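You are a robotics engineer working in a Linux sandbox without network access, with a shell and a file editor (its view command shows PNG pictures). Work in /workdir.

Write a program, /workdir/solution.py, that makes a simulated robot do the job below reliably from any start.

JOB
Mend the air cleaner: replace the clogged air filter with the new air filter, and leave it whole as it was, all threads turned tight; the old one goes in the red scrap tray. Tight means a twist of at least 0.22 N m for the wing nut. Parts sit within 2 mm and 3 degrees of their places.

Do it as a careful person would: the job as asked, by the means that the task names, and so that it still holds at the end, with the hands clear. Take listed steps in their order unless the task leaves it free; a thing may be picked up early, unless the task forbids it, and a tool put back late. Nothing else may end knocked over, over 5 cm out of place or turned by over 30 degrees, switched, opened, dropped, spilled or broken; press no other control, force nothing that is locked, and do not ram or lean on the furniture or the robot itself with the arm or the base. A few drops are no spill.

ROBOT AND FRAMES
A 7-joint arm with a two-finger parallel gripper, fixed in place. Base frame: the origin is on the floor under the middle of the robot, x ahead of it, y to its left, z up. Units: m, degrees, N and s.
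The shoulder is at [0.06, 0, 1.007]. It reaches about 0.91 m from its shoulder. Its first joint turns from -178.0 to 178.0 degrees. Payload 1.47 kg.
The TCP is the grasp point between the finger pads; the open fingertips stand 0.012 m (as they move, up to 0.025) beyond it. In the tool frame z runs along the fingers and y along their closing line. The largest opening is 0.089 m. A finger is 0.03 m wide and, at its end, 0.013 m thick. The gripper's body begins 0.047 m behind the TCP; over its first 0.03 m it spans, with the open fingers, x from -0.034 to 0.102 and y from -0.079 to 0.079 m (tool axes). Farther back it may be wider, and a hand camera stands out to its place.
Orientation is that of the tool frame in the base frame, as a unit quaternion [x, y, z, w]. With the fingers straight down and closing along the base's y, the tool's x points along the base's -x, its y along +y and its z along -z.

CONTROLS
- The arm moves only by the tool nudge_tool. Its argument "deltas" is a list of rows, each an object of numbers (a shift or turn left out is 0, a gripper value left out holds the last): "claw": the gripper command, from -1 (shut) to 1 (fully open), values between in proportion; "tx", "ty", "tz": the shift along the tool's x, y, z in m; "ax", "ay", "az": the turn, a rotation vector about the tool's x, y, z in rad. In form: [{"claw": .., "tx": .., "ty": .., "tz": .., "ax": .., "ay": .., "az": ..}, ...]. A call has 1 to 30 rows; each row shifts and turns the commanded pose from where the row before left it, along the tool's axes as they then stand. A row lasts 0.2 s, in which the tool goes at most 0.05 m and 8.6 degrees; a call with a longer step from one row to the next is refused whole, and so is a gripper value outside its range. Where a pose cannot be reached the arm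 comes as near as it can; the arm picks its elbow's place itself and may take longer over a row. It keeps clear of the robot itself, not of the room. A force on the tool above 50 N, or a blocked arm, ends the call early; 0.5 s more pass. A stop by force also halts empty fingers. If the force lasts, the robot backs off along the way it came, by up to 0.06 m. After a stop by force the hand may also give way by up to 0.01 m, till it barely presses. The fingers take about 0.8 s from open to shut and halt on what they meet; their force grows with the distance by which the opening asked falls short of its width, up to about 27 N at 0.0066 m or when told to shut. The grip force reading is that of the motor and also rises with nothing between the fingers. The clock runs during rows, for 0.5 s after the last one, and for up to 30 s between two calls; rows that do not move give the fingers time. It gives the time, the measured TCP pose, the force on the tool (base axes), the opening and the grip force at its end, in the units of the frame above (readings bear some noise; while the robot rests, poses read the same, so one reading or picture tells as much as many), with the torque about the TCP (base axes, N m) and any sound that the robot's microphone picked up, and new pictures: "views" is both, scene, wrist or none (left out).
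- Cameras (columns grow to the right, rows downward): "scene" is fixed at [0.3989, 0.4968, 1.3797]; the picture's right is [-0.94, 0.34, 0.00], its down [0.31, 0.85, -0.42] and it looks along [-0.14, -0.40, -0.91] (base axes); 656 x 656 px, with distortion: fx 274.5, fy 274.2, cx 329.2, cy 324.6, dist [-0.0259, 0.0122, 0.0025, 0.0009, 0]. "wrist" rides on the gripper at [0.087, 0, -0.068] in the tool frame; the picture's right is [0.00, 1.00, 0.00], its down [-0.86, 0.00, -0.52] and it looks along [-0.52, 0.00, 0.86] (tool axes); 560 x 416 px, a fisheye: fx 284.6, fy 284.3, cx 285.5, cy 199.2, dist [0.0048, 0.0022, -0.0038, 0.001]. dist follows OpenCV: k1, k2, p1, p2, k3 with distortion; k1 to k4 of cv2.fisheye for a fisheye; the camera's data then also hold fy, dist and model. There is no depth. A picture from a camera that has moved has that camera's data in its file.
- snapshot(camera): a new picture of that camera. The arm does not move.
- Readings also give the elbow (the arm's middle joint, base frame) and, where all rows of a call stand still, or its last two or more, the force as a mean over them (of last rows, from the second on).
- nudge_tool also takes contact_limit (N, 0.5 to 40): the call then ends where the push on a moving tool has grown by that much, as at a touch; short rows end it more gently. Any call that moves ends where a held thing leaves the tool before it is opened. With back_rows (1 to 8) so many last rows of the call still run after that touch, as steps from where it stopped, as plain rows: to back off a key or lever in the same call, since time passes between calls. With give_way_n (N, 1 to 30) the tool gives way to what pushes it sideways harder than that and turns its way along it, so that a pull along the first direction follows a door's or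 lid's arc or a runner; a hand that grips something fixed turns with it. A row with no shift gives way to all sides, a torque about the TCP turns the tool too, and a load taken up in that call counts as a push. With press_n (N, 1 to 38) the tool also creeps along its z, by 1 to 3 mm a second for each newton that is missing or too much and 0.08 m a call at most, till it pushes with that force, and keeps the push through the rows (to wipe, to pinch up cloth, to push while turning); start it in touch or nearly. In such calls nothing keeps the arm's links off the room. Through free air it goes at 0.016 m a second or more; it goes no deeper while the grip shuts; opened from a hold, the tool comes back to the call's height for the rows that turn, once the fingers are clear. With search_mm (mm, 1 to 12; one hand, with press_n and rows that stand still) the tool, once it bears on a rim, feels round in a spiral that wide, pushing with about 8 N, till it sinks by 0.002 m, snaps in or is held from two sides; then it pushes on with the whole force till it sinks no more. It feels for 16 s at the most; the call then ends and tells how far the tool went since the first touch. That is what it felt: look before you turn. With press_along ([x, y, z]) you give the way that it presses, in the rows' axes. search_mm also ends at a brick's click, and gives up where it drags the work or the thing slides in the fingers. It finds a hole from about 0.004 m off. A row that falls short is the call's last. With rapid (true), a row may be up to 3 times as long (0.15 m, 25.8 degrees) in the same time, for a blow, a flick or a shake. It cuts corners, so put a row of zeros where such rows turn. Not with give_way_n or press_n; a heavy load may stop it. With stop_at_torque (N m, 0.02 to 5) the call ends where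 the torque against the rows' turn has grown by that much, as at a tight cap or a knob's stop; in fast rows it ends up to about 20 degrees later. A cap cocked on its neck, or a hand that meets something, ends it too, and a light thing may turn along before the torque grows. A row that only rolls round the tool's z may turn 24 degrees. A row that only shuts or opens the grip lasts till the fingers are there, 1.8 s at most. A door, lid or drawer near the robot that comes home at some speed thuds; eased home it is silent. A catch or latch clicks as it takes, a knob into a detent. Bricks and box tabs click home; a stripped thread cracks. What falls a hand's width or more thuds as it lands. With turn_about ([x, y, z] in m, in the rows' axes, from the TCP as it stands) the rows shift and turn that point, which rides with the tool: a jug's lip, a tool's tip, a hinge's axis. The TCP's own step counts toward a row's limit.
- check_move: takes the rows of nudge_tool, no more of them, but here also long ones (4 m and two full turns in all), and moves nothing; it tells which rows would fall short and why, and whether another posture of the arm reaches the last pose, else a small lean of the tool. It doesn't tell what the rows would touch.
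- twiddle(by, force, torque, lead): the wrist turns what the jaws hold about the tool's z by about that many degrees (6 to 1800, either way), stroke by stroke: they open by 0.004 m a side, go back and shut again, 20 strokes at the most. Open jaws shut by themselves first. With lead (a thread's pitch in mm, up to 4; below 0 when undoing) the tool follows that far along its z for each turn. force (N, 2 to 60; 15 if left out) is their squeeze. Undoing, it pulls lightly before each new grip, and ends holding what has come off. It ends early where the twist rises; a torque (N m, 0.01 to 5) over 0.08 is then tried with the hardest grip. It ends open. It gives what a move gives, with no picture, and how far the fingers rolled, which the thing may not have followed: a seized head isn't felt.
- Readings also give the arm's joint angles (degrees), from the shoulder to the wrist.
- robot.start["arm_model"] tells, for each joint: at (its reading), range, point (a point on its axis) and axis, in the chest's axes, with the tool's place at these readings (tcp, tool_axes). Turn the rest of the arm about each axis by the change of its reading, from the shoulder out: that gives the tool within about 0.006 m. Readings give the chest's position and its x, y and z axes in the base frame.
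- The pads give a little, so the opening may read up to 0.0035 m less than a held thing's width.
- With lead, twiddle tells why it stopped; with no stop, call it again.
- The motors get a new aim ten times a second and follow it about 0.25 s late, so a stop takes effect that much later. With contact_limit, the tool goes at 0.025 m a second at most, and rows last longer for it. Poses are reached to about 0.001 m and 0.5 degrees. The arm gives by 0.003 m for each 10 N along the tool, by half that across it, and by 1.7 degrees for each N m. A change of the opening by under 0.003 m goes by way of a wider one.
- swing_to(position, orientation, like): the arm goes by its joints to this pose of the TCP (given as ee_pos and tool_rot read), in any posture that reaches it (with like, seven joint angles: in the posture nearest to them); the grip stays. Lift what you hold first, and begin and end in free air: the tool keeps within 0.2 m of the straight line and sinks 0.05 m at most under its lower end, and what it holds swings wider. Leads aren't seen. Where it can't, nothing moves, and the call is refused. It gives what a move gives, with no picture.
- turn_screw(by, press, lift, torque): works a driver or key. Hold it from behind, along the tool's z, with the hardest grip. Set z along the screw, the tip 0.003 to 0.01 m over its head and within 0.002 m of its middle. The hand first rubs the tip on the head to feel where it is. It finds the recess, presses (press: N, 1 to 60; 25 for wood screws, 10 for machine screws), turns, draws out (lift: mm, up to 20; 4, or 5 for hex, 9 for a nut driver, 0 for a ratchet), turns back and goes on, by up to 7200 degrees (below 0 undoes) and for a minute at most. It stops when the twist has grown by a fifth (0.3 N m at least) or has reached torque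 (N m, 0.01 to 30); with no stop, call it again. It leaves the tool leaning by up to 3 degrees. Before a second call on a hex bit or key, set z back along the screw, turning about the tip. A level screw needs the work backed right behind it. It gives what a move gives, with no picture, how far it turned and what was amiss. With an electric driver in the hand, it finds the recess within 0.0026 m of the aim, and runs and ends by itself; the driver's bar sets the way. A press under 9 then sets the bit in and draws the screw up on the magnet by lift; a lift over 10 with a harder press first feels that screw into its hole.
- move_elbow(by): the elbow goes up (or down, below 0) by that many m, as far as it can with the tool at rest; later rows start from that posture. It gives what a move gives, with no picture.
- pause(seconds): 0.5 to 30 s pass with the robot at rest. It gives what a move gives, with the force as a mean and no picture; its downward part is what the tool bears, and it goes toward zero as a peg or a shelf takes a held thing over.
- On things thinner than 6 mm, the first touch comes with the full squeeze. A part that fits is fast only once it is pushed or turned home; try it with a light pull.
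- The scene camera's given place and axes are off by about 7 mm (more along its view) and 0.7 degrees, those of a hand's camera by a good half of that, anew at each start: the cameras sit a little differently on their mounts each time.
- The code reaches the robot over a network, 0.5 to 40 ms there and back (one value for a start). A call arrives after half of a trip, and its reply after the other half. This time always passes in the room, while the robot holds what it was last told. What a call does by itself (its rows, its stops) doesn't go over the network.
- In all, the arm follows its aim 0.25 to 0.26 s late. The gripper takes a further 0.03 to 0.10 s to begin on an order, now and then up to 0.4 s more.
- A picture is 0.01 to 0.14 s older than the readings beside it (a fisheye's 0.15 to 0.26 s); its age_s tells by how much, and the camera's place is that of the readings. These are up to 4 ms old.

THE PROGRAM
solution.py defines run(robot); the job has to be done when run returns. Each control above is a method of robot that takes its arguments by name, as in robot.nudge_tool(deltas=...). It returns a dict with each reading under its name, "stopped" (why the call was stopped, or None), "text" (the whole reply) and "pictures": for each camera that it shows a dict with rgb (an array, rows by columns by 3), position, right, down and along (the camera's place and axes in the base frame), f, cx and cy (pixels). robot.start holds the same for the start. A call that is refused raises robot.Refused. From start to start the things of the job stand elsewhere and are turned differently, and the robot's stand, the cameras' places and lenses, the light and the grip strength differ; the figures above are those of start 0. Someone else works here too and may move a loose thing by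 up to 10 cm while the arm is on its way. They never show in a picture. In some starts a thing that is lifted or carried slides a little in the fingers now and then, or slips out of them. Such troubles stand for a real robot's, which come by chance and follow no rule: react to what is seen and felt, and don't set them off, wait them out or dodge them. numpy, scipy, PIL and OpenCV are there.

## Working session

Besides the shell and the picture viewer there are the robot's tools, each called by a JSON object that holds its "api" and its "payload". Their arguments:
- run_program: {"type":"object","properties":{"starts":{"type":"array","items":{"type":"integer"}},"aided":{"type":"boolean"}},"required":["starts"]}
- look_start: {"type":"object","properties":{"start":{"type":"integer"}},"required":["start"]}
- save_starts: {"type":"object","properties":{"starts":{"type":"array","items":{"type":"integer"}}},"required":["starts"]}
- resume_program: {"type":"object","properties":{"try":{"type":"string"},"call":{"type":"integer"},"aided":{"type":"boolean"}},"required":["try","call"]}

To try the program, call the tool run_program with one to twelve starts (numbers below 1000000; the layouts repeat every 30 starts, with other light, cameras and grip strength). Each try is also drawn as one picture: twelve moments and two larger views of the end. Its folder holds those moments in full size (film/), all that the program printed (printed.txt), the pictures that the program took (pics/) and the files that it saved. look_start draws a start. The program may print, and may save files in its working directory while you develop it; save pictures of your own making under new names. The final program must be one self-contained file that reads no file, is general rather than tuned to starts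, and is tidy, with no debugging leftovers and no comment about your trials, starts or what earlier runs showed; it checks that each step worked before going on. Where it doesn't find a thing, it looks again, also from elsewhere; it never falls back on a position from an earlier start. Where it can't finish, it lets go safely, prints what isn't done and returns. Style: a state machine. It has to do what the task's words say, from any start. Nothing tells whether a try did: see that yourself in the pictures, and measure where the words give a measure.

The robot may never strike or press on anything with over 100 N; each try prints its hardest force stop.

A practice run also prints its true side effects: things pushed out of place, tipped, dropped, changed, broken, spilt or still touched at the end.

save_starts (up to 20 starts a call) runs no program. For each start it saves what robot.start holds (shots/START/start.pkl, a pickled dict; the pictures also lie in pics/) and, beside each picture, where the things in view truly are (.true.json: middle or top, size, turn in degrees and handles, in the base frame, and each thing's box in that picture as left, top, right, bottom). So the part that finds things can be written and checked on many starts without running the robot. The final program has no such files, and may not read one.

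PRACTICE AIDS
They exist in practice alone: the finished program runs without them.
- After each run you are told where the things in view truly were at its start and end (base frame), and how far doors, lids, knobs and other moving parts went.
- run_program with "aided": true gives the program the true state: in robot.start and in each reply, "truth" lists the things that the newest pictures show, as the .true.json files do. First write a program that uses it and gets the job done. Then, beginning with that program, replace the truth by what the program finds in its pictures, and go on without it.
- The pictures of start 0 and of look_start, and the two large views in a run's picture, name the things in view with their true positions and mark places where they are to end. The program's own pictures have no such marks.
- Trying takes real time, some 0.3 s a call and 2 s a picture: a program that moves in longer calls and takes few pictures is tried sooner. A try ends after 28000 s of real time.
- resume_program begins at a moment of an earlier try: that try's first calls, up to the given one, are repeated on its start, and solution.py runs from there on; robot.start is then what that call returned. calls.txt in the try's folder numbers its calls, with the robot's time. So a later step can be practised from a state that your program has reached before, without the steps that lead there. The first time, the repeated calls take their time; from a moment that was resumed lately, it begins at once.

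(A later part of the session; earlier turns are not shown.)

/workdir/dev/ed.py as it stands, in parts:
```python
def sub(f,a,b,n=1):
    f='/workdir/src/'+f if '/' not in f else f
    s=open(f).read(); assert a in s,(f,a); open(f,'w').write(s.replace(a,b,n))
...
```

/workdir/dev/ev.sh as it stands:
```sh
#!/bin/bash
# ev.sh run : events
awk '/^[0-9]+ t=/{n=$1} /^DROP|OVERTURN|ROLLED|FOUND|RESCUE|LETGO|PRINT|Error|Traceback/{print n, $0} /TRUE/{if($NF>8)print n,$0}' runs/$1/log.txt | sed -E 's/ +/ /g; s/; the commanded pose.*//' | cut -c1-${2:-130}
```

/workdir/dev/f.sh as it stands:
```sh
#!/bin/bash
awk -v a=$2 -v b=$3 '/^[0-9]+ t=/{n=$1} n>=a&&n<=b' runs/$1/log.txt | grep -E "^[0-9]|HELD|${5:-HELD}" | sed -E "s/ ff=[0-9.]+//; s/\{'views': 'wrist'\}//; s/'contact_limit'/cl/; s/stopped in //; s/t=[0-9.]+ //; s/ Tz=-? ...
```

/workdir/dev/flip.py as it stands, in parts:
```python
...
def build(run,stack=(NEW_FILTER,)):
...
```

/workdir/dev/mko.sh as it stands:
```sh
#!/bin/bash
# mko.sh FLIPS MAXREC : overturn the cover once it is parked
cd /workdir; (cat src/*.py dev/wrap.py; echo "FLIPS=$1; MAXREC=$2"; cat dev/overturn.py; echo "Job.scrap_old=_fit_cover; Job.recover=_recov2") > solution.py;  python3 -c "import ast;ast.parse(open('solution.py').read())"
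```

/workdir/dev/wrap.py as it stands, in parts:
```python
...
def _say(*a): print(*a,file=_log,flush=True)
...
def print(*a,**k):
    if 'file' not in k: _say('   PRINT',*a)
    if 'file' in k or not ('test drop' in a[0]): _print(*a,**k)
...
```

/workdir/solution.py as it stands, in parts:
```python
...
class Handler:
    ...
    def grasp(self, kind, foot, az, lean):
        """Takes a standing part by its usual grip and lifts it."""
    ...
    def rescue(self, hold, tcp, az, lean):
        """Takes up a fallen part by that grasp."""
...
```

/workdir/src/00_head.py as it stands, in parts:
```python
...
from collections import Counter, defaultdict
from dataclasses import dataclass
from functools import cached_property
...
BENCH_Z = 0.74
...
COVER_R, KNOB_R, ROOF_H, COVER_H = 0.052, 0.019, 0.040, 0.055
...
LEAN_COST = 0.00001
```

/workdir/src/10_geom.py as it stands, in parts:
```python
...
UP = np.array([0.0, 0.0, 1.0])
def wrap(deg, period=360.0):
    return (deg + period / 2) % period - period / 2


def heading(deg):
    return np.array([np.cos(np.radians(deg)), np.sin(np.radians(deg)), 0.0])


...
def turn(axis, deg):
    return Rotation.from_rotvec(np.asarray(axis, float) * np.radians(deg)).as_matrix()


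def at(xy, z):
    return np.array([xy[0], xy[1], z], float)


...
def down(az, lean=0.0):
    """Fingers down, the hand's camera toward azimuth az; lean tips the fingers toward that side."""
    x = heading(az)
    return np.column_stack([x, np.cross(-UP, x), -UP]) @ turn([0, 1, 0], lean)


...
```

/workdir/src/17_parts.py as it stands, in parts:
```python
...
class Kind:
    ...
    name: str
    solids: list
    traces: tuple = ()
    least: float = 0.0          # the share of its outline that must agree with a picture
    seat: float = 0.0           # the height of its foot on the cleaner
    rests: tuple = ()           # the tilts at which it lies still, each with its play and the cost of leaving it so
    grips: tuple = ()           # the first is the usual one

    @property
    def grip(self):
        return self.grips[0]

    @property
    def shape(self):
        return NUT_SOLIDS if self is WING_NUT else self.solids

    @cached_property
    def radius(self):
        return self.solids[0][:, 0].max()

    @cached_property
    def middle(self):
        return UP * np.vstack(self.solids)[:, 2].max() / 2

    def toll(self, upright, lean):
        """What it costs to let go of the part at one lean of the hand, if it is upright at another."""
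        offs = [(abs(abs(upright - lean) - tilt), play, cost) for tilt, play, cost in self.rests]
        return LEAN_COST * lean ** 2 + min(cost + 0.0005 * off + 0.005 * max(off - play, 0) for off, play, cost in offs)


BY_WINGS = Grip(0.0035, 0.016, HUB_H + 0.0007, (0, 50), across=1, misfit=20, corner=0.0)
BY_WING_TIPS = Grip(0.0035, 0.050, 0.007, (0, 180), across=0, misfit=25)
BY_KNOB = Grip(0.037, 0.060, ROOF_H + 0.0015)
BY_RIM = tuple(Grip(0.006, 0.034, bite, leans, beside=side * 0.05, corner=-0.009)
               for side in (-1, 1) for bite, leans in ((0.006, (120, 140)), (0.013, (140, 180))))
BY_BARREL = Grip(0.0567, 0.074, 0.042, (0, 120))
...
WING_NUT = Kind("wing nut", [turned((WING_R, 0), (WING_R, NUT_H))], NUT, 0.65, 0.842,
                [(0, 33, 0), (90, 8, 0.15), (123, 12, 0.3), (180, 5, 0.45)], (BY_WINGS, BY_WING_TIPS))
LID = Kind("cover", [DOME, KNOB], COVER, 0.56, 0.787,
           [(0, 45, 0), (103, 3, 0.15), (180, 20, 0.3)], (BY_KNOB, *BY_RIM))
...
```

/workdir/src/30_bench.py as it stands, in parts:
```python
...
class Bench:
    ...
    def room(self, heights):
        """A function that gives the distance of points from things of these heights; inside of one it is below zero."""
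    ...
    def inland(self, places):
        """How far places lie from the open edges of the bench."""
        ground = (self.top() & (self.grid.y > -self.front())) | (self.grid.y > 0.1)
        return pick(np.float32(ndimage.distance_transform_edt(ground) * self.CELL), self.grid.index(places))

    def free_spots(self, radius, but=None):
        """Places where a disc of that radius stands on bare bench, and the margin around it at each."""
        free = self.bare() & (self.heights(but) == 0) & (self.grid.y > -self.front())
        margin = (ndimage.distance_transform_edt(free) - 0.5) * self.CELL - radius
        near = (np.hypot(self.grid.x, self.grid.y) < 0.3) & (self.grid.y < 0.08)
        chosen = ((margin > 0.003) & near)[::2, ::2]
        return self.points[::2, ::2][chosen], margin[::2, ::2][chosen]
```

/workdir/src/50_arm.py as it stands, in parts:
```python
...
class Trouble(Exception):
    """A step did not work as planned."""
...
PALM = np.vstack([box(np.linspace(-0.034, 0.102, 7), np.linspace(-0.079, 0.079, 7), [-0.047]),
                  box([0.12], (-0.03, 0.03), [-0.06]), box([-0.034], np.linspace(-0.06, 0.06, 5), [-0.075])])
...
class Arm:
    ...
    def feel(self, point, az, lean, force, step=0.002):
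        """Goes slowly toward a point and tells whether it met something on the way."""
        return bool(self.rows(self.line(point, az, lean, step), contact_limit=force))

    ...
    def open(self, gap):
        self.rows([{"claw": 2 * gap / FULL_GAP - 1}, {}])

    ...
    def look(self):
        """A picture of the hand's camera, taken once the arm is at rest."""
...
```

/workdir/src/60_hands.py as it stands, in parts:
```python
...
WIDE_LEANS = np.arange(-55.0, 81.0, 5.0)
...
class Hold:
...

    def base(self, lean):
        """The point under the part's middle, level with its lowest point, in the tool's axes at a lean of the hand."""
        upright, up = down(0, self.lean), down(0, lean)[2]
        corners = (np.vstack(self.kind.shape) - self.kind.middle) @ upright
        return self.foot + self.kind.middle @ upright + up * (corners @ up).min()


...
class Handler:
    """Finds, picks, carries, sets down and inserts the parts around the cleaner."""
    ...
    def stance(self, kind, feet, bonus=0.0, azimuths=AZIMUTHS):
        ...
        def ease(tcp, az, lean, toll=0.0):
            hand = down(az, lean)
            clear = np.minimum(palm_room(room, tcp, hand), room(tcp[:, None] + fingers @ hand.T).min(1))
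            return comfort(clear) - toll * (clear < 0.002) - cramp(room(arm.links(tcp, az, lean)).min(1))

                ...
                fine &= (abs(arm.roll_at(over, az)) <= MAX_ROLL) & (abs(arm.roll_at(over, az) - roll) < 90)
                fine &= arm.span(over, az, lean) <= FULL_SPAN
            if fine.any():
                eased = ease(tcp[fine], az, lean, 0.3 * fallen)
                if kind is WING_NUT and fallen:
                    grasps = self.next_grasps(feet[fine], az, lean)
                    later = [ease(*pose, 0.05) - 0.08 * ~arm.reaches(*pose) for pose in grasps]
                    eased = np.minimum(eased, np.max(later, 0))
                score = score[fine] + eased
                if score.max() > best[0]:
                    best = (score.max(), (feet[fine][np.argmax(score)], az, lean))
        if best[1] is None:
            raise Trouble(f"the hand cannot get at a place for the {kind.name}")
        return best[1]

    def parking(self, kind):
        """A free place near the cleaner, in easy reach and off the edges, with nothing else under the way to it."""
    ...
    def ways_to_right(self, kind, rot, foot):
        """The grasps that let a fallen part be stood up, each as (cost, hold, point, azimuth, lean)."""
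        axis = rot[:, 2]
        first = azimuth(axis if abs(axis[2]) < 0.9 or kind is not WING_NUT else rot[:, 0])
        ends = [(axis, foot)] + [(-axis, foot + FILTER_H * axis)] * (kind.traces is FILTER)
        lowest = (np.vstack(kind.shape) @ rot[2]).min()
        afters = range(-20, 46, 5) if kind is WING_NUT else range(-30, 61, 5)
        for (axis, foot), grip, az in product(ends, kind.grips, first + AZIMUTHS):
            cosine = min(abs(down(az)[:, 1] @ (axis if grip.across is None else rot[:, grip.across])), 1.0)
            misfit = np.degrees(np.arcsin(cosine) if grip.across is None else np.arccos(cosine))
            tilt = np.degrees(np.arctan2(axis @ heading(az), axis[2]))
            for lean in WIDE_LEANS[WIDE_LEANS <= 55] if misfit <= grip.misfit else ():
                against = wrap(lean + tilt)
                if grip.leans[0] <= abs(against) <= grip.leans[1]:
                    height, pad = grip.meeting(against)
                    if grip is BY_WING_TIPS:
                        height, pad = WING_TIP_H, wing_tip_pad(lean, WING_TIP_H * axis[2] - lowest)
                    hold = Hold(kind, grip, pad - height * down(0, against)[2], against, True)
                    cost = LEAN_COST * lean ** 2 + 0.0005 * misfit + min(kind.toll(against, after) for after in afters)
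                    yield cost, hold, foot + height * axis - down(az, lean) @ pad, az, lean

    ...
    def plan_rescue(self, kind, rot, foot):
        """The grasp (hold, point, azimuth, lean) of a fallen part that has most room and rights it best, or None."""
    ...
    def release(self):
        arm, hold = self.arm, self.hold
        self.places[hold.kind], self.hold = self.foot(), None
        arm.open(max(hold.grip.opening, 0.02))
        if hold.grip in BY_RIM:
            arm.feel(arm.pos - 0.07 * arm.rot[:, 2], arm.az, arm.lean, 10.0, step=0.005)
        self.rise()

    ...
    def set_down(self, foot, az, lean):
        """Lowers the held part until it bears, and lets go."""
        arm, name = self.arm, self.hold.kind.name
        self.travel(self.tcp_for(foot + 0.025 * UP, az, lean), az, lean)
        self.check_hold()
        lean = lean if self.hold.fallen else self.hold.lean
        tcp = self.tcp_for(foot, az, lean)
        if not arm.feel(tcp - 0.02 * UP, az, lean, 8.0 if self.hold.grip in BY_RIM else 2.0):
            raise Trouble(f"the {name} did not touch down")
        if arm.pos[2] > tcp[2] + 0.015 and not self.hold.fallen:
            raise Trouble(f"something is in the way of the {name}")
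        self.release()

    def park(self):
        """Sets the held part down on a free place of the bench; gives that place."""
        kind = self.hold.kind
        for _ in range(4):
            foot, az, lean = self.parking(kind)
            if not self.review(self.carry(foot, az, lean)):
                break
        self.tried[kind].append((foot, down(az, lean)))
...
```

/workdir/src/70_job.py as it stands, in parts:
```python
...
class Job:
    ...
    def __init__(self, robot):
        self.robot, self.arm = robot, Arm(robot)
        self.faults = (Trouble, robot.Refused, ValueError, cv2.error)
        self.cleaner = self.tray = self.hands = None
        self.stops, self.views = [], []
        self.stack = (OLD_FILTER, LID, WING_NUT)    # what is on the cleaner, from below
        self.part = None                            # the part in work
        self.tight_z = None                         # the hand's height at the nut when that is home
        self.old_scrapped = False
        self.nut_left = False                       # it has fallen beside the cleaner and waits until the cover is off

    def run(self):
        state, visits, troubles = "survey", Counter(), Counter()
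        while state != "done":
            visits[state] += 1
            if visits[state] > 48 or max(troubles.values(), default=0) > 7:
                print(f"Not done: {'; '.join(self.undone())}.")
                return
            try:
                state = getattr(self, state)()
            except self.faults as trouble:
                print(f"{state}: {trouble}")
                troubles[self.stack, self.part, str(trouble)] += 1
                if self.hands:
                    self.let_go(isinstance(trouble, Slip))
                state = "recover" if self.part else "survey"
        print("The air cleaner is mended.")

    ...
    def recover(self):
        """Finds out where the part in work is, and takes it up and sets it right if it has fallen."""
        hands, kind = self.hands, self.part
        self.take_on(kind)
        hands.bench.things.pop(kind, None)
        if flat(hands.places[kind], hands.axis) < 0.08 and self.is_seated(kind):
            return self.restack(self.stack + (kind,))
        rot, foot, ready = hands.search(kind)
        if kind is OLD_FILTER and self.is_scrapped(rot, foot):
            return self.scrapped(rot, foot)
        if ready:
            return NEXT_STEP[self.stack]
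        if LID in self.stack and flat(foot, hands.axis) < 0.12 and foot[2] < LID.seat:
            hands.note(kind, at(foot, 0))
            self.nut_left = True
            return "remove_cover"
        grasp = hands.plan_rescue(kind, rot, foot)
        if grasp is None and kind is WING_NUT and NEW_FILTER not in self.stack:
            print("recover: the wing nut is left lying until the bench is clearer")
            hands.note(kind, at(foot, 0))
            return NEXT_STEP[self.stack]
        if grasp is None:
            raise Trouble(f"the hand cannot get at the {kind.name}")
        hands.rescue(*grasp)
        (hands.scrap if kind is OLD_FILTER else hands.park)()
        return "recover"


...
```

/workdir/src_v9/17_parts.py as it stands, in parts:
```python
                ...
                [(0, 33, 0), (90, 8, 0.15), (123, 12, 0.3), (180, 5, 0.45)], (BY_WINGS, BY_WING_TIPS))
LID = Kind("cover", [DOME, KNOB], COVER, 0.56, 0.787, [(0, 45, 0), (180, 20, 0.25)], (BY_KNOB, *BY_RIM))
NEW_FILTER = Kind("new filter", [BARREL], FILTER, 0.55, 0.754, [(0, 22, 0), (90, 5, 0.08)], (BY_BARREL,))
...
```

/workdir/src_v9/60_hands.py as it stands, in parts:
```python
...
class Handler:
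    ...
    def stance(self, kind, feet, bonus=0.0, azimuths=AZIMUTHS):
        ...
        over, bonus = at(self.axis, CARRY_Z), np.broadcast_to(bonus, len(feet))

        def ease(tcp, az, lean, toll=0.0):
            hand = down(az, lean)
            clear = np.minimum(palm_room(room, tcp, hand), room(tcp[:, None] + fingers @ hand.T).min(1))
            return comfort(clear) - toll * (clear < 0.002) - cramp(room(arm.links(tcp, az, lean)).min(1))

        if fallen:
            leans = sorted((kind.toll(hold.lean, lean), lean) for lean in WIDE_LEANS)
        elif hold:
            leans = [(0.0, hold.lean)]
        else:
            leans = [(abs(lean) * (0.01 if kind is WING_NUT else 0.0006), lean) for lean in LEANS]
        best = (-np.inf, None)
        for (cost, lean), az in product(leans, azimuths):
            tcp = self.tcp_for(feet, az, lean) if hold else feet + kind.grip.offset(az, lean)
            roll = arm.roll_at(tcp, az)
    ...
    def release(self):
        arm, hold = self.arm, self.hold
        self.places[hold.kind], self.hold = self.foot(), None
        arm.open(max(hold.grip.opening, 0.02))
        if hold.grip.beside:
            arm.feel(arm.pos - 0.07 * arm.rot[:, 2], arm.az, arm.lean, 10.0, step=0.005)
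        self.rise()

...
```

```bash
cd /workdir && rm -rf src && cp -r src_v9 src && python3 - <<'E'
exec(open('dev/ed.py').read())
sub('17_parts.py','''[(0, 45, 0), (180, 20, 0.25)], (BY_KNOB''','''[(0, 45, 0), (180, 5, 0.35)], (BY_KNOB''')
sub('17_parts.py','''((0.006, (120, 140)), (0.013, (140, 180))))''','''((0.007, (120, 146)), (0.013, (146, 180))))''')
sub('60_hands.py','''    def base(self, lean):
        """The point under the part's middle, level with its lowest point, in the tool's axes at a lean of the hand."""
        upright, up = down(0, self.lean), down(0, lean)[2]
        corners = (np.vstack(self.kind.shape) - self.kind.middle) @ upright
        return self.foot + self.kind.middle @ upright + up * (corners @ up).min()
''','''    @property
    def corners(self):
        return self.foot + np.vstack(self.kind.shape) @ down(0, self.lean)

    def rolls(self, lean):
        """Whether this is an overturned cover that the hand, at that lean, can stand on its rim and roll upright."""
        return self.grip in BY_RIM and abs(self.lean - lean) < 91

    def roll_way(self, az, lean):
        """The hand's way, back and down, that takes the cover from standing on its rim to past its balance."""
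        tilt = np.radians(abs(self.lean - lean))
        back, sink = max(0.75 - np.cos(tilt), 0), max(np.sin(tilt) - 0.66, 0)
        return -COVER_R * (np.sign(lean) * back * heading(az) + sink * UP)

    def toll(self, lean):
        """What it costs to set the part down at a lean of the hand."""
        return 0.0025 * abs(self.lean - lean) if self.rolls(lean) else self.kind.toll(self.lean, lean)

    def base(self, lean):
        """Where the part will lie, in the tool's axes as it touches down at a lean of the hand."""
        hand, middle = down(0, lean), self.foot + self.kind.middle @ down(0, self.lean)
        ends = self.roll_way(0, lean)[0] - 0.035 * np.sign(lean) if self.rolls(lean) else 0.0
        return middle + hand[2] * ((self.corners - middle) @ hand[2]).min() + hand[0] * ends
''')
sub('60_hands.py','''sorted((kind.toll(hold.lean, lean), lean) for lean in WIDE_LEANS)''','''sorted((hold.toll(lean), lean) for lean in WIDE_LEANS)''')
sub('60_hands.py','''                score = score[fine] + eased
''','''                if fallen and hold.rolls(lean):
                    ends = tcp[fine] + hold.roll_way(az, lean)
                    body = room(tcp[fine][:, None] + hold.corners @ down(az, lean).T).min(1)
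                    body = np.minimum(body, ends[:, 2] + (PALM @ down(az, lean)[2]).min() - BENCH_Z)
                    body = np.minimum(body, self.bench.inland(feet[fine] + 0.06 * np.sign(lean) * heading(az)))
                    eased = np.minimum(eased, ease(ends, az, lean, 0.3)) - 0.3 * (body < 0.004)
                score = score[fine] + eased
''')
sub('60_hands.py','''        afters = range(-20, 46, 5) if kind is WING_NUT else range(-30, 61, 5)
''','')
sub('60_hands.py','''                    cost = LEAN_COST * lean ** 2 + 0.0005 * misfit + min(kind.toll(against, after) for after in afters)
''','''                    least, most = (-20, 45) if kind is WING_NUT else (-40, 55) if grip in BY_RIM else (-30, 60)
                    cost = LEAN_COST * lean ** 2 + 0.0005 * misfit + min(map(hold.toll, range(least, most + 1, 5)))
''')
sub('60_hands.py','''        if hold.grip.beside:
''','''        if hold.grip in BY_RIM:
''')
sub('60_hands.py','''            raise Trouble(f"something is in the way of the {name}")
        self.release()
''','''            raise Trouble(f"something is in the way of the {name}")
        if self.hold.rolls(lean):
            self.roll_over(az, lean)
        self.release()

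    def roll_over(self, az, lean):
        """Presses the cover's rim on the bench and draws back, so that it pivots in the fingers and out of them."""
        with suppress(Slip):
            self.arm.feel(self.arm.pos + self.hold.roll_way(az, lean), az, lean, 38.0)
''')
sub('00_head.py','from dataclasses','from contextlib import suppress\nfrom dataclasses')
E
dev/mko.sh 2 5; sed -n 1,12p src/00_head.py
cat > /tmp/f3.py <<'E'
import sys; sys.argv=['x']
exec(open('/workdir/dev/flip.py').read().split("if __name__")[0])
rng=np.random.default_rng(0)
for run in ('060_start218','060_start230','060_start232','060_start234','060_start210','060_start214'):
    h,T=build(run); spots,m=h.bench.free_spots(LID.radius,LID); out=[]
    for sp in spots[rng.choice(len(spots),3)]:
        t=time.time(); rot=turn([1,0,0],180); h.hold=None
        g=h.plan_rescue(LID,rot,at(sp,BENCH_Z+COVER_H))
        if g is None: out.append('none'); continue
        h.hold=g[0]; foot,az,lean=h.parking(LID)
        out.append(f'pick {g[3]:.0f} ag {g[0].lean:.0f} put {lean:.0f} tilt {abs(g[0].lean-lean):.0f} {time.time()-t:.0f}s')
    print(run,out,flush=True)
E
timeout 170 python3 /tmp/f3.py
```

```text
"""Replace the air cleaner's clogged filter with the new one and close the cleaner again."""

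from collections import Counter, defaultdict
from contextlib import suppress
from dataclasses import dataclass
from functools import cached_property
from itertools import combinations, product

import cv2
import numpy as np
from scipy import ndimage
from scipy.spatial.transform import Rotation
060_start218 ['pick -40 ag 140 put 45 tilt 95 8s', 'pick -50 ag 130 put 40 tilt 90 7s', 'pick -50 ag 130 put 40 tilt 90 8s']
060_start230 ['pick 50 ag -130 put -40 tilt 90 5s', 'pick -35 ag 145 put 55 tilt 90 7s', 'pick -35 ag 145 put 55 tilt 90 7s']
060_start232 ['pick 50 ag -130 put -35 tilt 95 5s', 'none', 'pick 50 ag -130 put -35 tilt 95 5s']
060_start234 ['pick 50 ag -130 put -40 tilt 90 8s', 'pick 50 ag -130 put -40 tilt 90 8s', 'pick 50 ag -130 put -40 tilt 90 7s']
060_start210 ['pick -50 ag 130 put 80 tilt 50 6s', 'pick -50 ag 130 put 80 tilt 50 5s', 'pick -45 ag 135 put 80 tilt 55 6s']
060_start214 ['pick -45 ag 135 put 80 tilt 55 7s', 'pick -45 ag 135 put 80 tilt 55 6s', 'pick -50 ag 130 put 80 tilt 50 6s']
```

```bash
cd /workdir && python3 - <<'E'
exec(open('dev/ed.py').read())
sub('17_parts.py','''[(0, 45, 0), (180, 5, 0.35)], (BY_KNOB''','''[(0, 45, 0)], (BY_KNOB''')
sub('60_hands.py','''        return 0.0025 * abs(self.lean - lean) if self.rolls(lean) else self.kind.toll(self.lean, lean)
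''','''        if self.grip not in BY_RIM:
            return self.kind.toll(self.lean, lean)
        tilt = abs(wrap(self.lean - lean))
        return LEAN_COST * lean ** 2 + (0.0025 * max(tilt, 70) if self.rolls(lean) else 0.4 + 0.01 * (180 - tilt))
''')
E
cat >> dev/overturn.py <<'E'
_ro=Handler.roll_over
def _ro2(self,az,lean):
    self.arm.look(); _ro(self,az,lean); n=self.arm.now; _say('   ROLLED',n['contact_force'],n['finger_gap'],str(n['stopped'])[:60])
Handler.roll_over=_ro2
E
dev/mko.sh 2 5
```

```text
(no output)
```

{"api": "run_program", "payload": {"starts": [266,234], "aided": true}}

```text
start 266: the program ran to its end; ended at 794 s after 368 calls; force stops 0; side effects: none; picture: runs/069_start266/film.png
truly, at the start (base frame, m): new air filter middle [0.454, 0.548, 0.775], turned 150.0 degrees; air cleaner cover middle [0.23, 0.615, 0.814], turned 180.0 degrees; wing nut middle [0.23, 0.615, 0.851], turned 180.0 degrees; scrap top [0.027, 0.603, 0.744], turned 163.0 degrees; red scrap tray middle [0.027, 0.603, 0.756], turned 163.0 degrees; air cleaner leaflet middle [0.239, 0.384, 0.873], turned -179.0 degrees
truly, at the end (base frame, m): new air filter middle [0.454, 0.548, 0.775], turned 150.0 degrees; air cleaner cover middle [0.439, 0.67, 0.767], turned -158.0 degrees; wing nut middle [0.35, 0.617, 0.749], turned -150.0 degrees; clogged air filter middle [0.23, 0.615, 0.789], turned 180.0 degrees; short socket wrench middle [0.62, 0.55, 0.807], turned -90.0 degrees; oil plunger middle [0.594, 0.68, 0.756], turned 180.0 degrees; rotor screw middle [0.632, 0.68, 0.755], turned 180.0 degrees; rotor screw middle [0.668, 0.68, 0.755], turned 180.0 degrees; air cleaner leaflet middle [0.239, 0.384, 0.873], turned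 -179.0 degrees; rotor screw middle [0.704, 0.68, 0.755], turned 180.0 degrees; red scrap tray middle [0.027, 0.603, 0.756], turned 163.0 degrees
recover: the cover is not in the fingers
recover: a part slipped out of the fingers
The air cleaner is mended.

start 234: the program ran to its end; ended at 480 s after 250 calls; force stops 0; side effects: none; picture: runs/069_start234/film.png
truly, at the start (base frame, m): new air filter middle [0.631, -0.473, 0.775], turned 71.0 degrees; air cleaner cover middle [0.615, -0.23, 0.814], turned 90.0 degrees; wing nut middle [0.615, -0.23, 0.851], turned 90.0 degrees; scrap top [0.643, -0.006, 0.744], turned 91.0 degrees; air cleaner leaflet middle [0.403, -0.273, 0.873], turned 89.0 degrees
truly, at the end (base frame, m): new air filter middle [0.634, -0.473, 0.775], turned 72.0 degrees; air cleaner cover middle [0.552, -0.496, 0.768], turned -126.0 degrees; wing nut middle [0.626, -0.111, 0.749], turned -90.0 degrees; clogged air filter middle [0.615, -0.23, 0.789], turned 90.0 degrees; scrap top [0.643, -0.006, 0.744], turned 91.0 degrees; short socket wrench middle [0.55, -0.62, 0.807], turned 180.0 degrees; oil plunger middle [0.68, -0.594, 0.756], turned 90.0 degrees; rotor screw middle [0.68, -0.632, 0.755], turned 90.0 degrees; air cleaner leaflet middle [0.402, -0.272, 0.873], turned 89.0 degrees; rotor screw middle [0.68, -0.668, 0.755], turned 90.0 degrees; rotor screw middle [0.68, -0.704, 0.755], turned 90.0 degrees
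The air cleaner is mended.
```

```bash
cd /workdir && for R in $(ls runs | tail -2); do echo == $R; dev/ev.sh $R 110 | grep -v -E "wing nut|FOUND"; done
```

```text
== 069_start234
167 RESCUE cover grip 0 against -25 lean -25 gap 38.6
177 OVERTURN 50 -25
198 RESCUE cover grip 0 against 0 lean 0 gap 38.0
208 LETGO lean 0 of 0
228 RESCUE cover grip 0 against -25 lean -25 gap 38.1
238 OVERTURN 50 -25
250 PRINT The air cleaner is mended.
== 069_start266
169 RESCUE cover grip 0 against -30 lean -30 gap 38.4
180 OVERTURN 50 -30
190 TRUE air cleaner cover [435 650 767] yaw -105.0 tilt 180
211 RESCUE cover grip 3 against -130 lean 50 gap 10.1
214 TRUE air cleaner cover [428 651 933] yaw -111.0 tilt 174
220 TRUE air cleaner cover [501 687 958] yaw 95.0 tilt 91
223 TRUE air cleaner cover [500 685 820] yaw 95.0 tilt 92
225 TRUE air cleaner cover [500 684 791] yaw 95.0 tilt 92
226 ROLLED [0.9, -4.0, 14.7] 0.0092 None
227 TRUE air cleaner cover [467 685 794] yaw 101.0 tilt 83
227 LETGO lean -41 of -130
236 TRUE air cleaner cover [520 692 767] yaw 54.0 tilt 180
255 RESCUE cover grip 1 against -145 lean 35 gap 0.0
256 PRINT recover: the cover is not in the fingers
264 TRUE air cleaner cover [465 658 767] yaw 54.0 tilt 180
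285 RESCUE cover grip 3 against -130 lean 50 gap 9.8
288 TRUE air cleaner cover [461 658 929] yaw 51.0 tilt 173
294 TRUE air cleaner cover [497 686 959] yaw -84.0 tilt 91
297 TRUE air cleaner cover [498 687 819] yaw -83.0 tilt 91
299 TRUE air cleaner cover [498 685 791] yaw -83.0 tilt 91
300 ROLLED [2.3, -1.4, 10.8] 0.0097 None
301 TRUE air cleaner cover [463 685 795] yaw -46.0 tilt 80
301 LETGO lean -41 of -130
311 TRUE air cleaner cover [517 698 767] yaw -156.0 tilt 180
330 RESCUE cover grip 3 against -145 lean 35 gap 9.0
333 TRUE air cleaner cover [517 699 926] yaw -155.0 tilt 177
336 TRUE air cleaner cover [449 668 925] yaw -167.0 tilt 177
339 TRUE air cleaner cover [447 668 793] yaw -167.0 tilt 177
341 TRUE air cleaner cover [447 668 769] yaw -167.0 tilt 176
341 LETGO lean 35 of -145
349 TRUE air cleaner cover [448 667 767] yaw -167.0 tilt 180
363 RESCUE cover grip 1 against -130 lean 50 gap 8.9
365 PRINT recover: a part slipped out of the fingers
368 PRINT The air cleaner is mended.
```

```bash
cd /workdir && dev/f.sh 069_start266 223 230 | cut -c1-220; dev/f.sh 069_start266 297 303 | cut -c1-220; cmp <(cat src_v9/*.py) /tmp/final_061.py && echo "src_v9 is the validated version"
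```

```text
223 _recov2/recover/park/set_down/check_hold/look 1 p=[464.5 635.4 827.3] az=-179.7 L=-39.8 gap=9.2 F=[-0.0 0.3 -0.4] q3=5 q7=-86 
224 _recov2/recover/park/set_down/feel 23 {cl: 2.0} p=[464.7 635.0 798.0] az=-179.9 L=-39.9 gap=9.2 F=[1.0 0.2 0.8] q3=4 q7=-84 STOP row 18: touch
225 _recov2/recover/park/set_down/_ro2/look 1 p=[463.8 634.3 797.8] az=-179.9 L=-39.8 gap=9.2 F=[0.1 0.1 0.5] q3=4 q7=-84 
226 _recov2/recover/park/set_down/_ro2/roll_over/feel 22 {cl: 38.0} p=[429.4 636.3 792.4] az=179.4 L=-41.3 gap=9.2 F=[0.9 -4.0 14.7] Tz=-0.1 q3=3 q7=-76 
227 _recov2/recover/park/set_down/_rel4/look 1 p=[429.1 636.5 792.4] az=179.5 L=-41.2 gap=9.2 F=[1.1 -3.8 13.5] Tz=-0.14 q3=3 q7=-76 
228 _recov2/recover/park/set_down/_rel4/release/open 2 p=[428.1 637.2 793.4] az=179.6 L=-41.3 gap=34.0 F=[-0.0 0.0 0.2] q3=3 q7=-76 
229 _recov2/recover/park/set_down/_rel4/release/feel 14 {cl: 10.0} p=[418.6 633.2 791.8] az=178.9 L=-40.9 gap=34.0 F=[0.4 1.0 0.1] q3=4 q7=-78 STOP row 6: touch
230 _recov2/recover/park/set_down/_rel4/release/rise/feel 6 {cl: 12.0} p=[418.3 633.4 816.9] az=178.9 L=-40.6 gap=34.0 F=[-0.2 0.7 0.7] q3=4 q7=-78 
297 _recov2/recover/park/set_down/check_hold/look 1 p=[464.8 635.9 826.6] az=-179.9 L=-39.8 gap=8.4 F=[0.1 0.0 -0.8] q3=17 q7=-83 
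298 _recov2/recover/park/set_down/feel 23 {cl: 2.0} p=[465.2 635.5 799.3] az=-180.0 L=-39.8 gap=8.4 F=[0.5 -0.1 0.8] q3=16 q7=-81 STOP row 17: touch
299 _recov2/recover/park/set_down/_ro2/look 1 p=[464.2 634.8 799.2] az=-180.0 L=-39.8 gap=8.4 F=[-0.1 0.3 0.1] q3=16 q7=-81 
300 _recov2/recover/park/set_down/_ro2/roll_over/feel 22 {cl: 38.0} p=[430.7 634.6 791.4] az=179.8 L=-41.3 gap=9.7 F=[2.3 -1.4 10.8] q3=15 q7=-74 
301 _recov2/recover/park/set_down/_rel4/look 1 p=[430.3 634.8 791.4] az=179.8 L=-41.2 gap=9.7 F=[1.8 -1.4 10.2] Tz=-0.1 q3=15 q7=-74 
302 _recov2/recover/park/set_down/_rel4/release/open 2 p=[429.8 635.9 793.5] az=179.9 L=-40.9 gap=33.7 F=[0.0 0.2 0.2] q3=15 q7=-74 
303 _recov2/recover/park/set_down/_rel4/release/feel 14 {cl: 10.0} p=[418.6 633.7 792.2] az=179.7 L=-40.6 gap=33.7 F=[2.3 1.2 -0.4] Tz=-0.13 q3=15 q7=-76 STOP row 5: touc
src_v9 is the validated version
```

```bash
cd /workdir && cp /tmp/final_061.py solution.py && rm -rf src_roll && mv src src_roll && cp -r src_v9 src && python3 - <<'E' && cat src/*.py > /tmp/cand.py && python3 - <<'F' && cp /tmp/cand.py solution.py
exec(open('dev/ed.py').read())
sub('70_job.py','''        self.old_scrapped = False
''','''        self.old_scrapped = False
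        self.turnings = 0                           # the attempts to turn over a cover that lies on its back
''')
sub('70_job.py','''            if visits[state] > 48 or max(''','''            if state == "give_up" or visits[state] > 48 or max(''')
sub('70_job.py','''        hands.rescue(*grasp)
''','''        self.turnings += grasp[0].grip in BY_RIM
        if self.turnings > 3:
            print("recover: the cover lies on its back, and the hand cannot turn it over")
            return "give_up"
        hands.rescue(*grasp)
''')
E
from unittest.mock import MagicMock
exec(open('/tmp/cand.py').read())
robot=MagicMock(); robot.Refused=type('Refused',(Exception,),{}); robot.start={'chest position':[0,0,1.007],'arm_model':{'point':[None,np.array([0.06,0,0])]}}
job=Job(robot); h=job.hands=MagicMock(); h.axis=np.zeros(3); h.places={LID:np.array([.2,0,0])}; job.cleaner=np.zeros(3)
h.search.return_value=(np.eye(3),np.array([.2,0,.79]),False); h.plan_rescue.return_value=(Hold(LID,BY_RIM[0],np.zeros(3),180,True),None,0,0)
job.part,job.stack,job.old_scrapped=LID,(NEW_FILTER,),True; job.survey=lambda:'recover'; job.run()
assert h.rescue.call_count==3
F
diff /tmp/final_061.py solution.py; python3 dev/unused.py solution.py; awk 'length>120' solution.py | wc -l; grep -c -E "open\('|pickle|truth" solution.py; cp solution.py /tmp/final_070.py
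```

```text
recover: the cover lies on its back, and the hand cannot turn it over
Not done: fit the cover; fit the wing nut; make sure that the wing nut is tight.
1560a1561
>         self.turnings = 0                           # the attempts to turn over a cover that lies on its back
1567c1568
<             if visits[state] > 48 or max(troubles.values(), default=0) > 7:
---
>             if state == "give_up" or visits[state] > 48 or max(troubles.values(), default=0) > 7:
1918a1920,1923
>         self.turnings += grasp[0].grip in BY_RIM
>         if self.turnings > 3:
>             print("recover: the cover lies on its back, and the hand cannot turn it over")
>             return "give_up"
0
0
```

{"api": "run_program", "payload": {"starts": [271,274,277,280]}}

```text
start 271: the program ran to its end; ended at 641 s after 386 calls; force stops 0; side effects: none; picture: runs/070_start271/film.png
truly, at the start (base frame, m): new air filter middle [0.625, 0.278, 0.775], turned 180.0 degrees; air cleaner cover middle [0.527, 0.414, 0.814], turned 135.0 degrees; wing nut middle [0.527, 0.414, 0.851], turned 135.0 degrees; scrap top [0.399, 0.542, 0.744], turned 122.0 degrees; air cleaner leaflet middle [0.404, 0.22, 0.873], turned 139.0 degrees; red scrap tray middle [0.399, 0.542, 0.756], turned 122.0 degrees
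truly, at the end (base frame, m): air cleaner cover middle [0.527, 0.414, 0.814], turned 135.0 degrees; wing nut middle [0.527, 0.414, 0.851], turned -52.0 degrees; clogged air filter middle [0.397, 0.544, 0.779], turned 135.0 degrees; scrap top [0.399, 0.542, 0.744], turned 122.0 degrees; air cleaner leaflet middle [0.404, 0.22, 0.873], turned 139.0 degrees; red scrap tray middle [0.399, 0.542, 0.756], turned 122.0 degrees; short socket wrench middle [0.757, 0.092, 0.807], turned -135.0 degrees
The air cleaner is mended.

start 274: the program ran to its end; ended at 855 s after 474 calls; force stops 0; side effects: none; picture: runs/070_start274/film.png
truly, at the start (base frame, m): new air filter middle [0.193, 0.538, 0.775], turned -105.0 degrees; air cleaner cover middle [0.322, 0.435, 0.814], turned -45.0 degrees; wing nut middle [0.322, 0.435, 0.851], turned -45.0 degrees; scrap top [0.437, 0.285, 0.744], turned -42.0 degrees; air cleaner leaflet middle [0.422, 0.61, 0.873], turned -47.0 degrees; short socket wrench middle [0.092, 0.757, 0.807], turned 45.0 degrees; oil plunger middle [0.018, 0.646, 0.756], turned -45.0 degrees; red scrap tray middle [0.437, 0.285, 0.756], turned -42.0 degrees; rotor screw middle [-0.008, 0.673, 0.755], turned -45.0 degrees
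truly, at the end (base frame, m): air cleaner cover middle [0.322, 0.435, 0.814], turned -46.0 degrees; wing nut middle [0.322, 0.435, 0.851], turned -35.0 degrees; clogged air filter middle [0.438, 0.285, 0.779], turned -45.0 degrees; scrap top [0.437, 0.285, 0.744], turned -42.0 degrees; air cleaner leaflet middle [0.422, 0.61, 0.873], turned -47.0 degrees; red scrap tray middle [0.437, 0.285, 0.756], turned -42.0 degrees; short socket wrench middle [0.092, 0.757, 0.807], turned 45.0 degrees; oil plunger middle [0.018, 0.646, 0.756], turned -45.0 degrees
start_nut: the wing nut does not stay in place
The air cleaner is mended.

start 277: the program ran to its end; ended at 676 s after 401 calls; force stops 0; side effects: none; picture: runs/070_start277/film.png
truly, at the start (base frame, m): new air filter middle [0.687, -0.44, 0.775], turned 115.0 degrees; air cleaner cover middle [0.615, -0.28, 0.814], turned 90.0 degrees; wing nut middle [0.615, -0.28, 0.851], turned 90.0 degrees; scrap top [0.607, -0.099, 0.744], turned 100.0 degrees; air cleaner leaflet middle [0.395, -0.394, 0.873], turned 88.0 degrees; red scrap tray middle [0.607, -0.099, 0.756], turned 100.0 degrees
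truly, at the end (base frame, m): air cleaner cover middle [0.615, -0.28, 0.814], turned 89.0 degrees; wing nut middle [0.615, -0.28, 0.851], turned -119.0 degrees; clogged air filter middle [0.609, -0.098, 0.779], turned 90.0 degrees; scrap top [0.607, -0.099, 0.744], turned 100.0 degrees; red scrap tray middle [0.607, -0.099, 0.756], turned 100.0 degrees; air cleaner leaflet middle [0.395, -0.394, 0.873], turned 88.0 degrees; short socket wrench middle [0.55, -0.67, 0.807], turned 180.0 degrees; oil plunger middle [0.68, -0.644, 0.756], turned 90.0 degrees; rotor screw middle [0.68, -0.682, 0.755], turned 90.0 degrees
The air cleaner is mended.

start 280: the program ran to its end; ended at 627 s after 381 calls; force stops 0; side effects: none; picture: runs/070_start280/film.png
truly, at the start (base frame, m): new air filter middle [0.783, 0.119, 0.775], turned -130.0 degrees; air cleaner cover middle [0.668, 0.202, 0.814], turned 135.0 degrees; wing nut middle [0.668, 0.202, 0.851], turned 135.0 degrees; scrap top [0.537, 0.325, 0.744], turned 146.0 degrees; air cleaner leaflet middle [0.491, 0.051, 0.873], turned 137.0 degrees
truly, at the end (base frame, m): air cleaner cover middle [0.668, 0.202, 0.814], turned 137.0 degrees; wing nut middle [0.668, 0.202, 0.851], turned -71.0 degrees; clogged air filter middle [0.537, 0.327, 0.779], turned 165.0 degrees; air cleaner leaflet middle [0.491, 0.051, 0.873], turned 137.0 degrees; red scrap tray middle [0.537, 0.325, 0.756], turned 146.0 degrees
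The air cleaner is mended.
```

{"api": "run_program", "payload": {"starts": [283,286,289,292,295,298]}}

```text
start 283: the program ran to its end; ended at 616 s after 358 calls; force stops 0; side effects: none; picture: runs/071_start283/film.png
truly, at the start (base frame, m): new air filter middle [0.77, 0.1, 0.775], turned -166.0 degrees; air cleaner cover middle [0.633, 0.308, 0.814], turned 135.0 degrees; wing nut middle [0.633, 0.308, 0.851], turned 135.0 degrees; scrap top [0.505, 0.421, 0.744], turned 124.0 degrees; air cleaner leaflet middle [0.481, 0.146, 0.873], turned 136.0 degrees
truly, at the end (base frame, m): air cleaner cover middle [0.633, 0.308, 0.814], turned 134.0 degrees; wing nut middle [0.633, 0.308, 0.851], turned -66.0 degrees; clogged air filter middle [0.505, 0.422, 0.779], turned 135.0 degrees; scrap top [0.505, 0.421, 0.744], turned 124.0 degrees; air cleaner leaflet middle [0.481, 0.146, 0.873], turned 136.0 degrees; red scrap tray middle [0.505, 0.421, 0.756], turned 124.0 degrees; short socket wrench middle [0.863, -0.014, 0.807], turned -135.0 degrees
The air cleaner is mended.

start 286: the program ran to its end; ended at 753 s after 449 calls; force stops 0; side effects: none; picture: runs/071_start286/film.png
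truly, at the start (base frame, m): new air filter middle [0.776, 0.123, 0.775], turned -172.0 degrees; air cleaner cover middle [0.668, 0.202, 0.814], turned 135.0 degrees; wing nut middle [0.668, 0.202, 0.851], turned 135.0 degrees; scrap top [0.543, 0.362, 0.744], turned 123.0 degrees; air cleaner leaflet middle [0.453, 0.096, 0.873], turned 132.0 degrees; red scrap tray middle [0.543, 0.362, 0.756], turned 123.0 degrees
truly, at the end (base frame, m): air cleaner cover middle [0.668, 0.202, 0.814], turned 121.0 degrees; wing nut middle [0.668, 0.202, 0.851], turned 105.0 degrees; clogged air filter middle [0.543, 0.363, 0.779], turned 75.0 degrees; air cleaner leaflet middle [0.453, 0.096, 0.873], turned 132.0 degrees; red scrap tray middle [0.543, 0.362, 0.756], turned 123.0 degrees
start_nut: a part slipped out of the fingers
The air cleaner is mended.

start 289: the program ran to its end; ended at 623 s after 371 calls; force stops 0; side effects: none; picture: runs/071_start289/film.png
truly, at the start (base frame, m): new air filter middle [0.678, -0.25, 0.775], turned 22.0 degrees; air cleaner cover middle [0.506, -0.463, 0.814], turned -135.0 degrees; wing nut middle [0.506, -0.463, 0.851], turned -135.0 degrees; scrap top [0.381, -0.592, 0.744], turned -133.0 degrees; red scrap tray middle [0.381, -0.592, 0.756], turned -133.0 degrees
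truly, at the end (base frame, m): air cleaner cover middle [0.505, -0.464, 0.814], turned -136.0 degrees; wing nut middle [0.506, -0.463, 0.851], turned 38.0 degrees; clogged air filter middle [0.377, -0.596, 0.779], turned -135.0 degrees; scrap top [0.381, -0.592, 0.744], turned -133.0 degrees; air cleaner leaflet middle [0.667, -0.617, 0.873], turned -137.0 degrees; red scrap tray middle [0.381, -0.592, 0.756], turned -133.0 degrees; short socket wrench middle [0.827, -0.233, 0.807], turned -45.0 degrees; oil plunger middle [0.717, -0.16, 0.756], turned -135.0 degrees
The air cleaner is mended.

start 292: the program ran to its end; ended at 651 s after 395 calls; force stops 0; side effects: none; picture: runs/071_start292/film.png
truly, at the start (base frame, m): new air filter middle [0.78, -0.016, 0.775], turned -50.0 degrees; air cleaner cover middle [0.704, 0.166, 0.814], turned 135.0 degrees; wing nut middle [0.704, 0.166, 0.851], turned 135.0 degrees; scrap top [0.529, 0.309, 0.744], turned 134.0 degrees; red scrap tray middle [0.529, 0.309, 0.756], turned 134.0 degrees
truly, at the end (base frame, m): air cleaner cover middle [0.704, 0.167, 0.814], turned 119.0 degrees; wing nut middle [0.704, 0.166, 0.851], turned -79.0 degrees; clogged air filter middle [0.529, 0.31, 0.779], turned 180.0 degrees; scrap top [0.529, 0.309, 0.744], turned 134.0 degrees; air cleaner leaflet middle [0.503, 0.037, 0.873], turned 133.0 degrees; red scrap tray middle [0.529, 0.309, 0.756], turned 134.0 degrees; oil plunger middle [1.007, -0.045, 0.756], turned 135.0 degrees
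The air cleaner is mended.

start 295: the program ran to its end; ended at 605 s after 366 calls; force stops 0; side effects: none; picture: runs/071_start295/film.png
truly, at the start (base frame, m): new air filter middle [0.034, 0.683, 0.775], turned 162.0 degrees; air cleaner cover middle [0.18, 0.576, 0.814], turned -45.0 degrees; wing nut middle [0.18, 0.576, 0.851], turned -45.0 degrees; scrap top [0.318, 0.484, 0.744], turned -32.0 degrees
truly, at the end (base frame, m): air cleaner cover middle [0.181, 0.577, 0.814], turned -51.0 degrees; wing nut middle [0.18, 0.576, 0.851], turned -16.0 degrees; clogged air filter middle [0.322, 0.482, 0.779], turned -45.0 degrees; scrap top [0.318, 0.484, 0.744], turned -32.0 degrees; red scrap tray middle [0.318, 0.484, 0.756], turned -32.0 degrees; air cleaner leaflet middle [0.356, 0.739, 0.873], turned -46.0 degrees; short socket wrench middle [-0.049, 0.898, 0.807], turned 45.0 degrees; oil plunger middle [-0.123, 0.788, 0.756], turned -45.0 degrees
The air cleaner is mended.

start 298: the program ran to its end; ended at 672 s after 386 calls; force stops 0; side effects: none; picture: runs/071_start298/film.png
truly, at the start (base frame, m): new air filter middle [0.759, 0.224, 0.775], turned -166.0 degrees; air cleaner cover middle [0.633, 0.308, 0.814], turned 135.0 degrees; wing nut middle [0.633, 0.308, 0.851], turned 135.0 degrees; scrap top [0.484, 0.435, 0.744], turned 131.0 degrees; air cleaner leaflet middle [0.449, 0.158, 0.873], turned 136.0 degrees
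truly, at the end (base frame, m): air cleaner cover middle [0.633, 0.308, 0.814], turned 135.0 degrees; wing nut middle [0.633, 0.308, 0.851], turned -65.0 degrees; clogged air filter middle [0.483, 0.436, 0.779], turned 135.0 degrees; scrap top [0.484, 0.435, 0.744], turned 131.0 degrees; air cleaner leaflet middle [0.449, 0.158, 0.873], turned 136.0 degrees; red scrap tray middle [0.484, 0.435, 0.756], turned 131.0 degrees
The air cleaner is mended.
```

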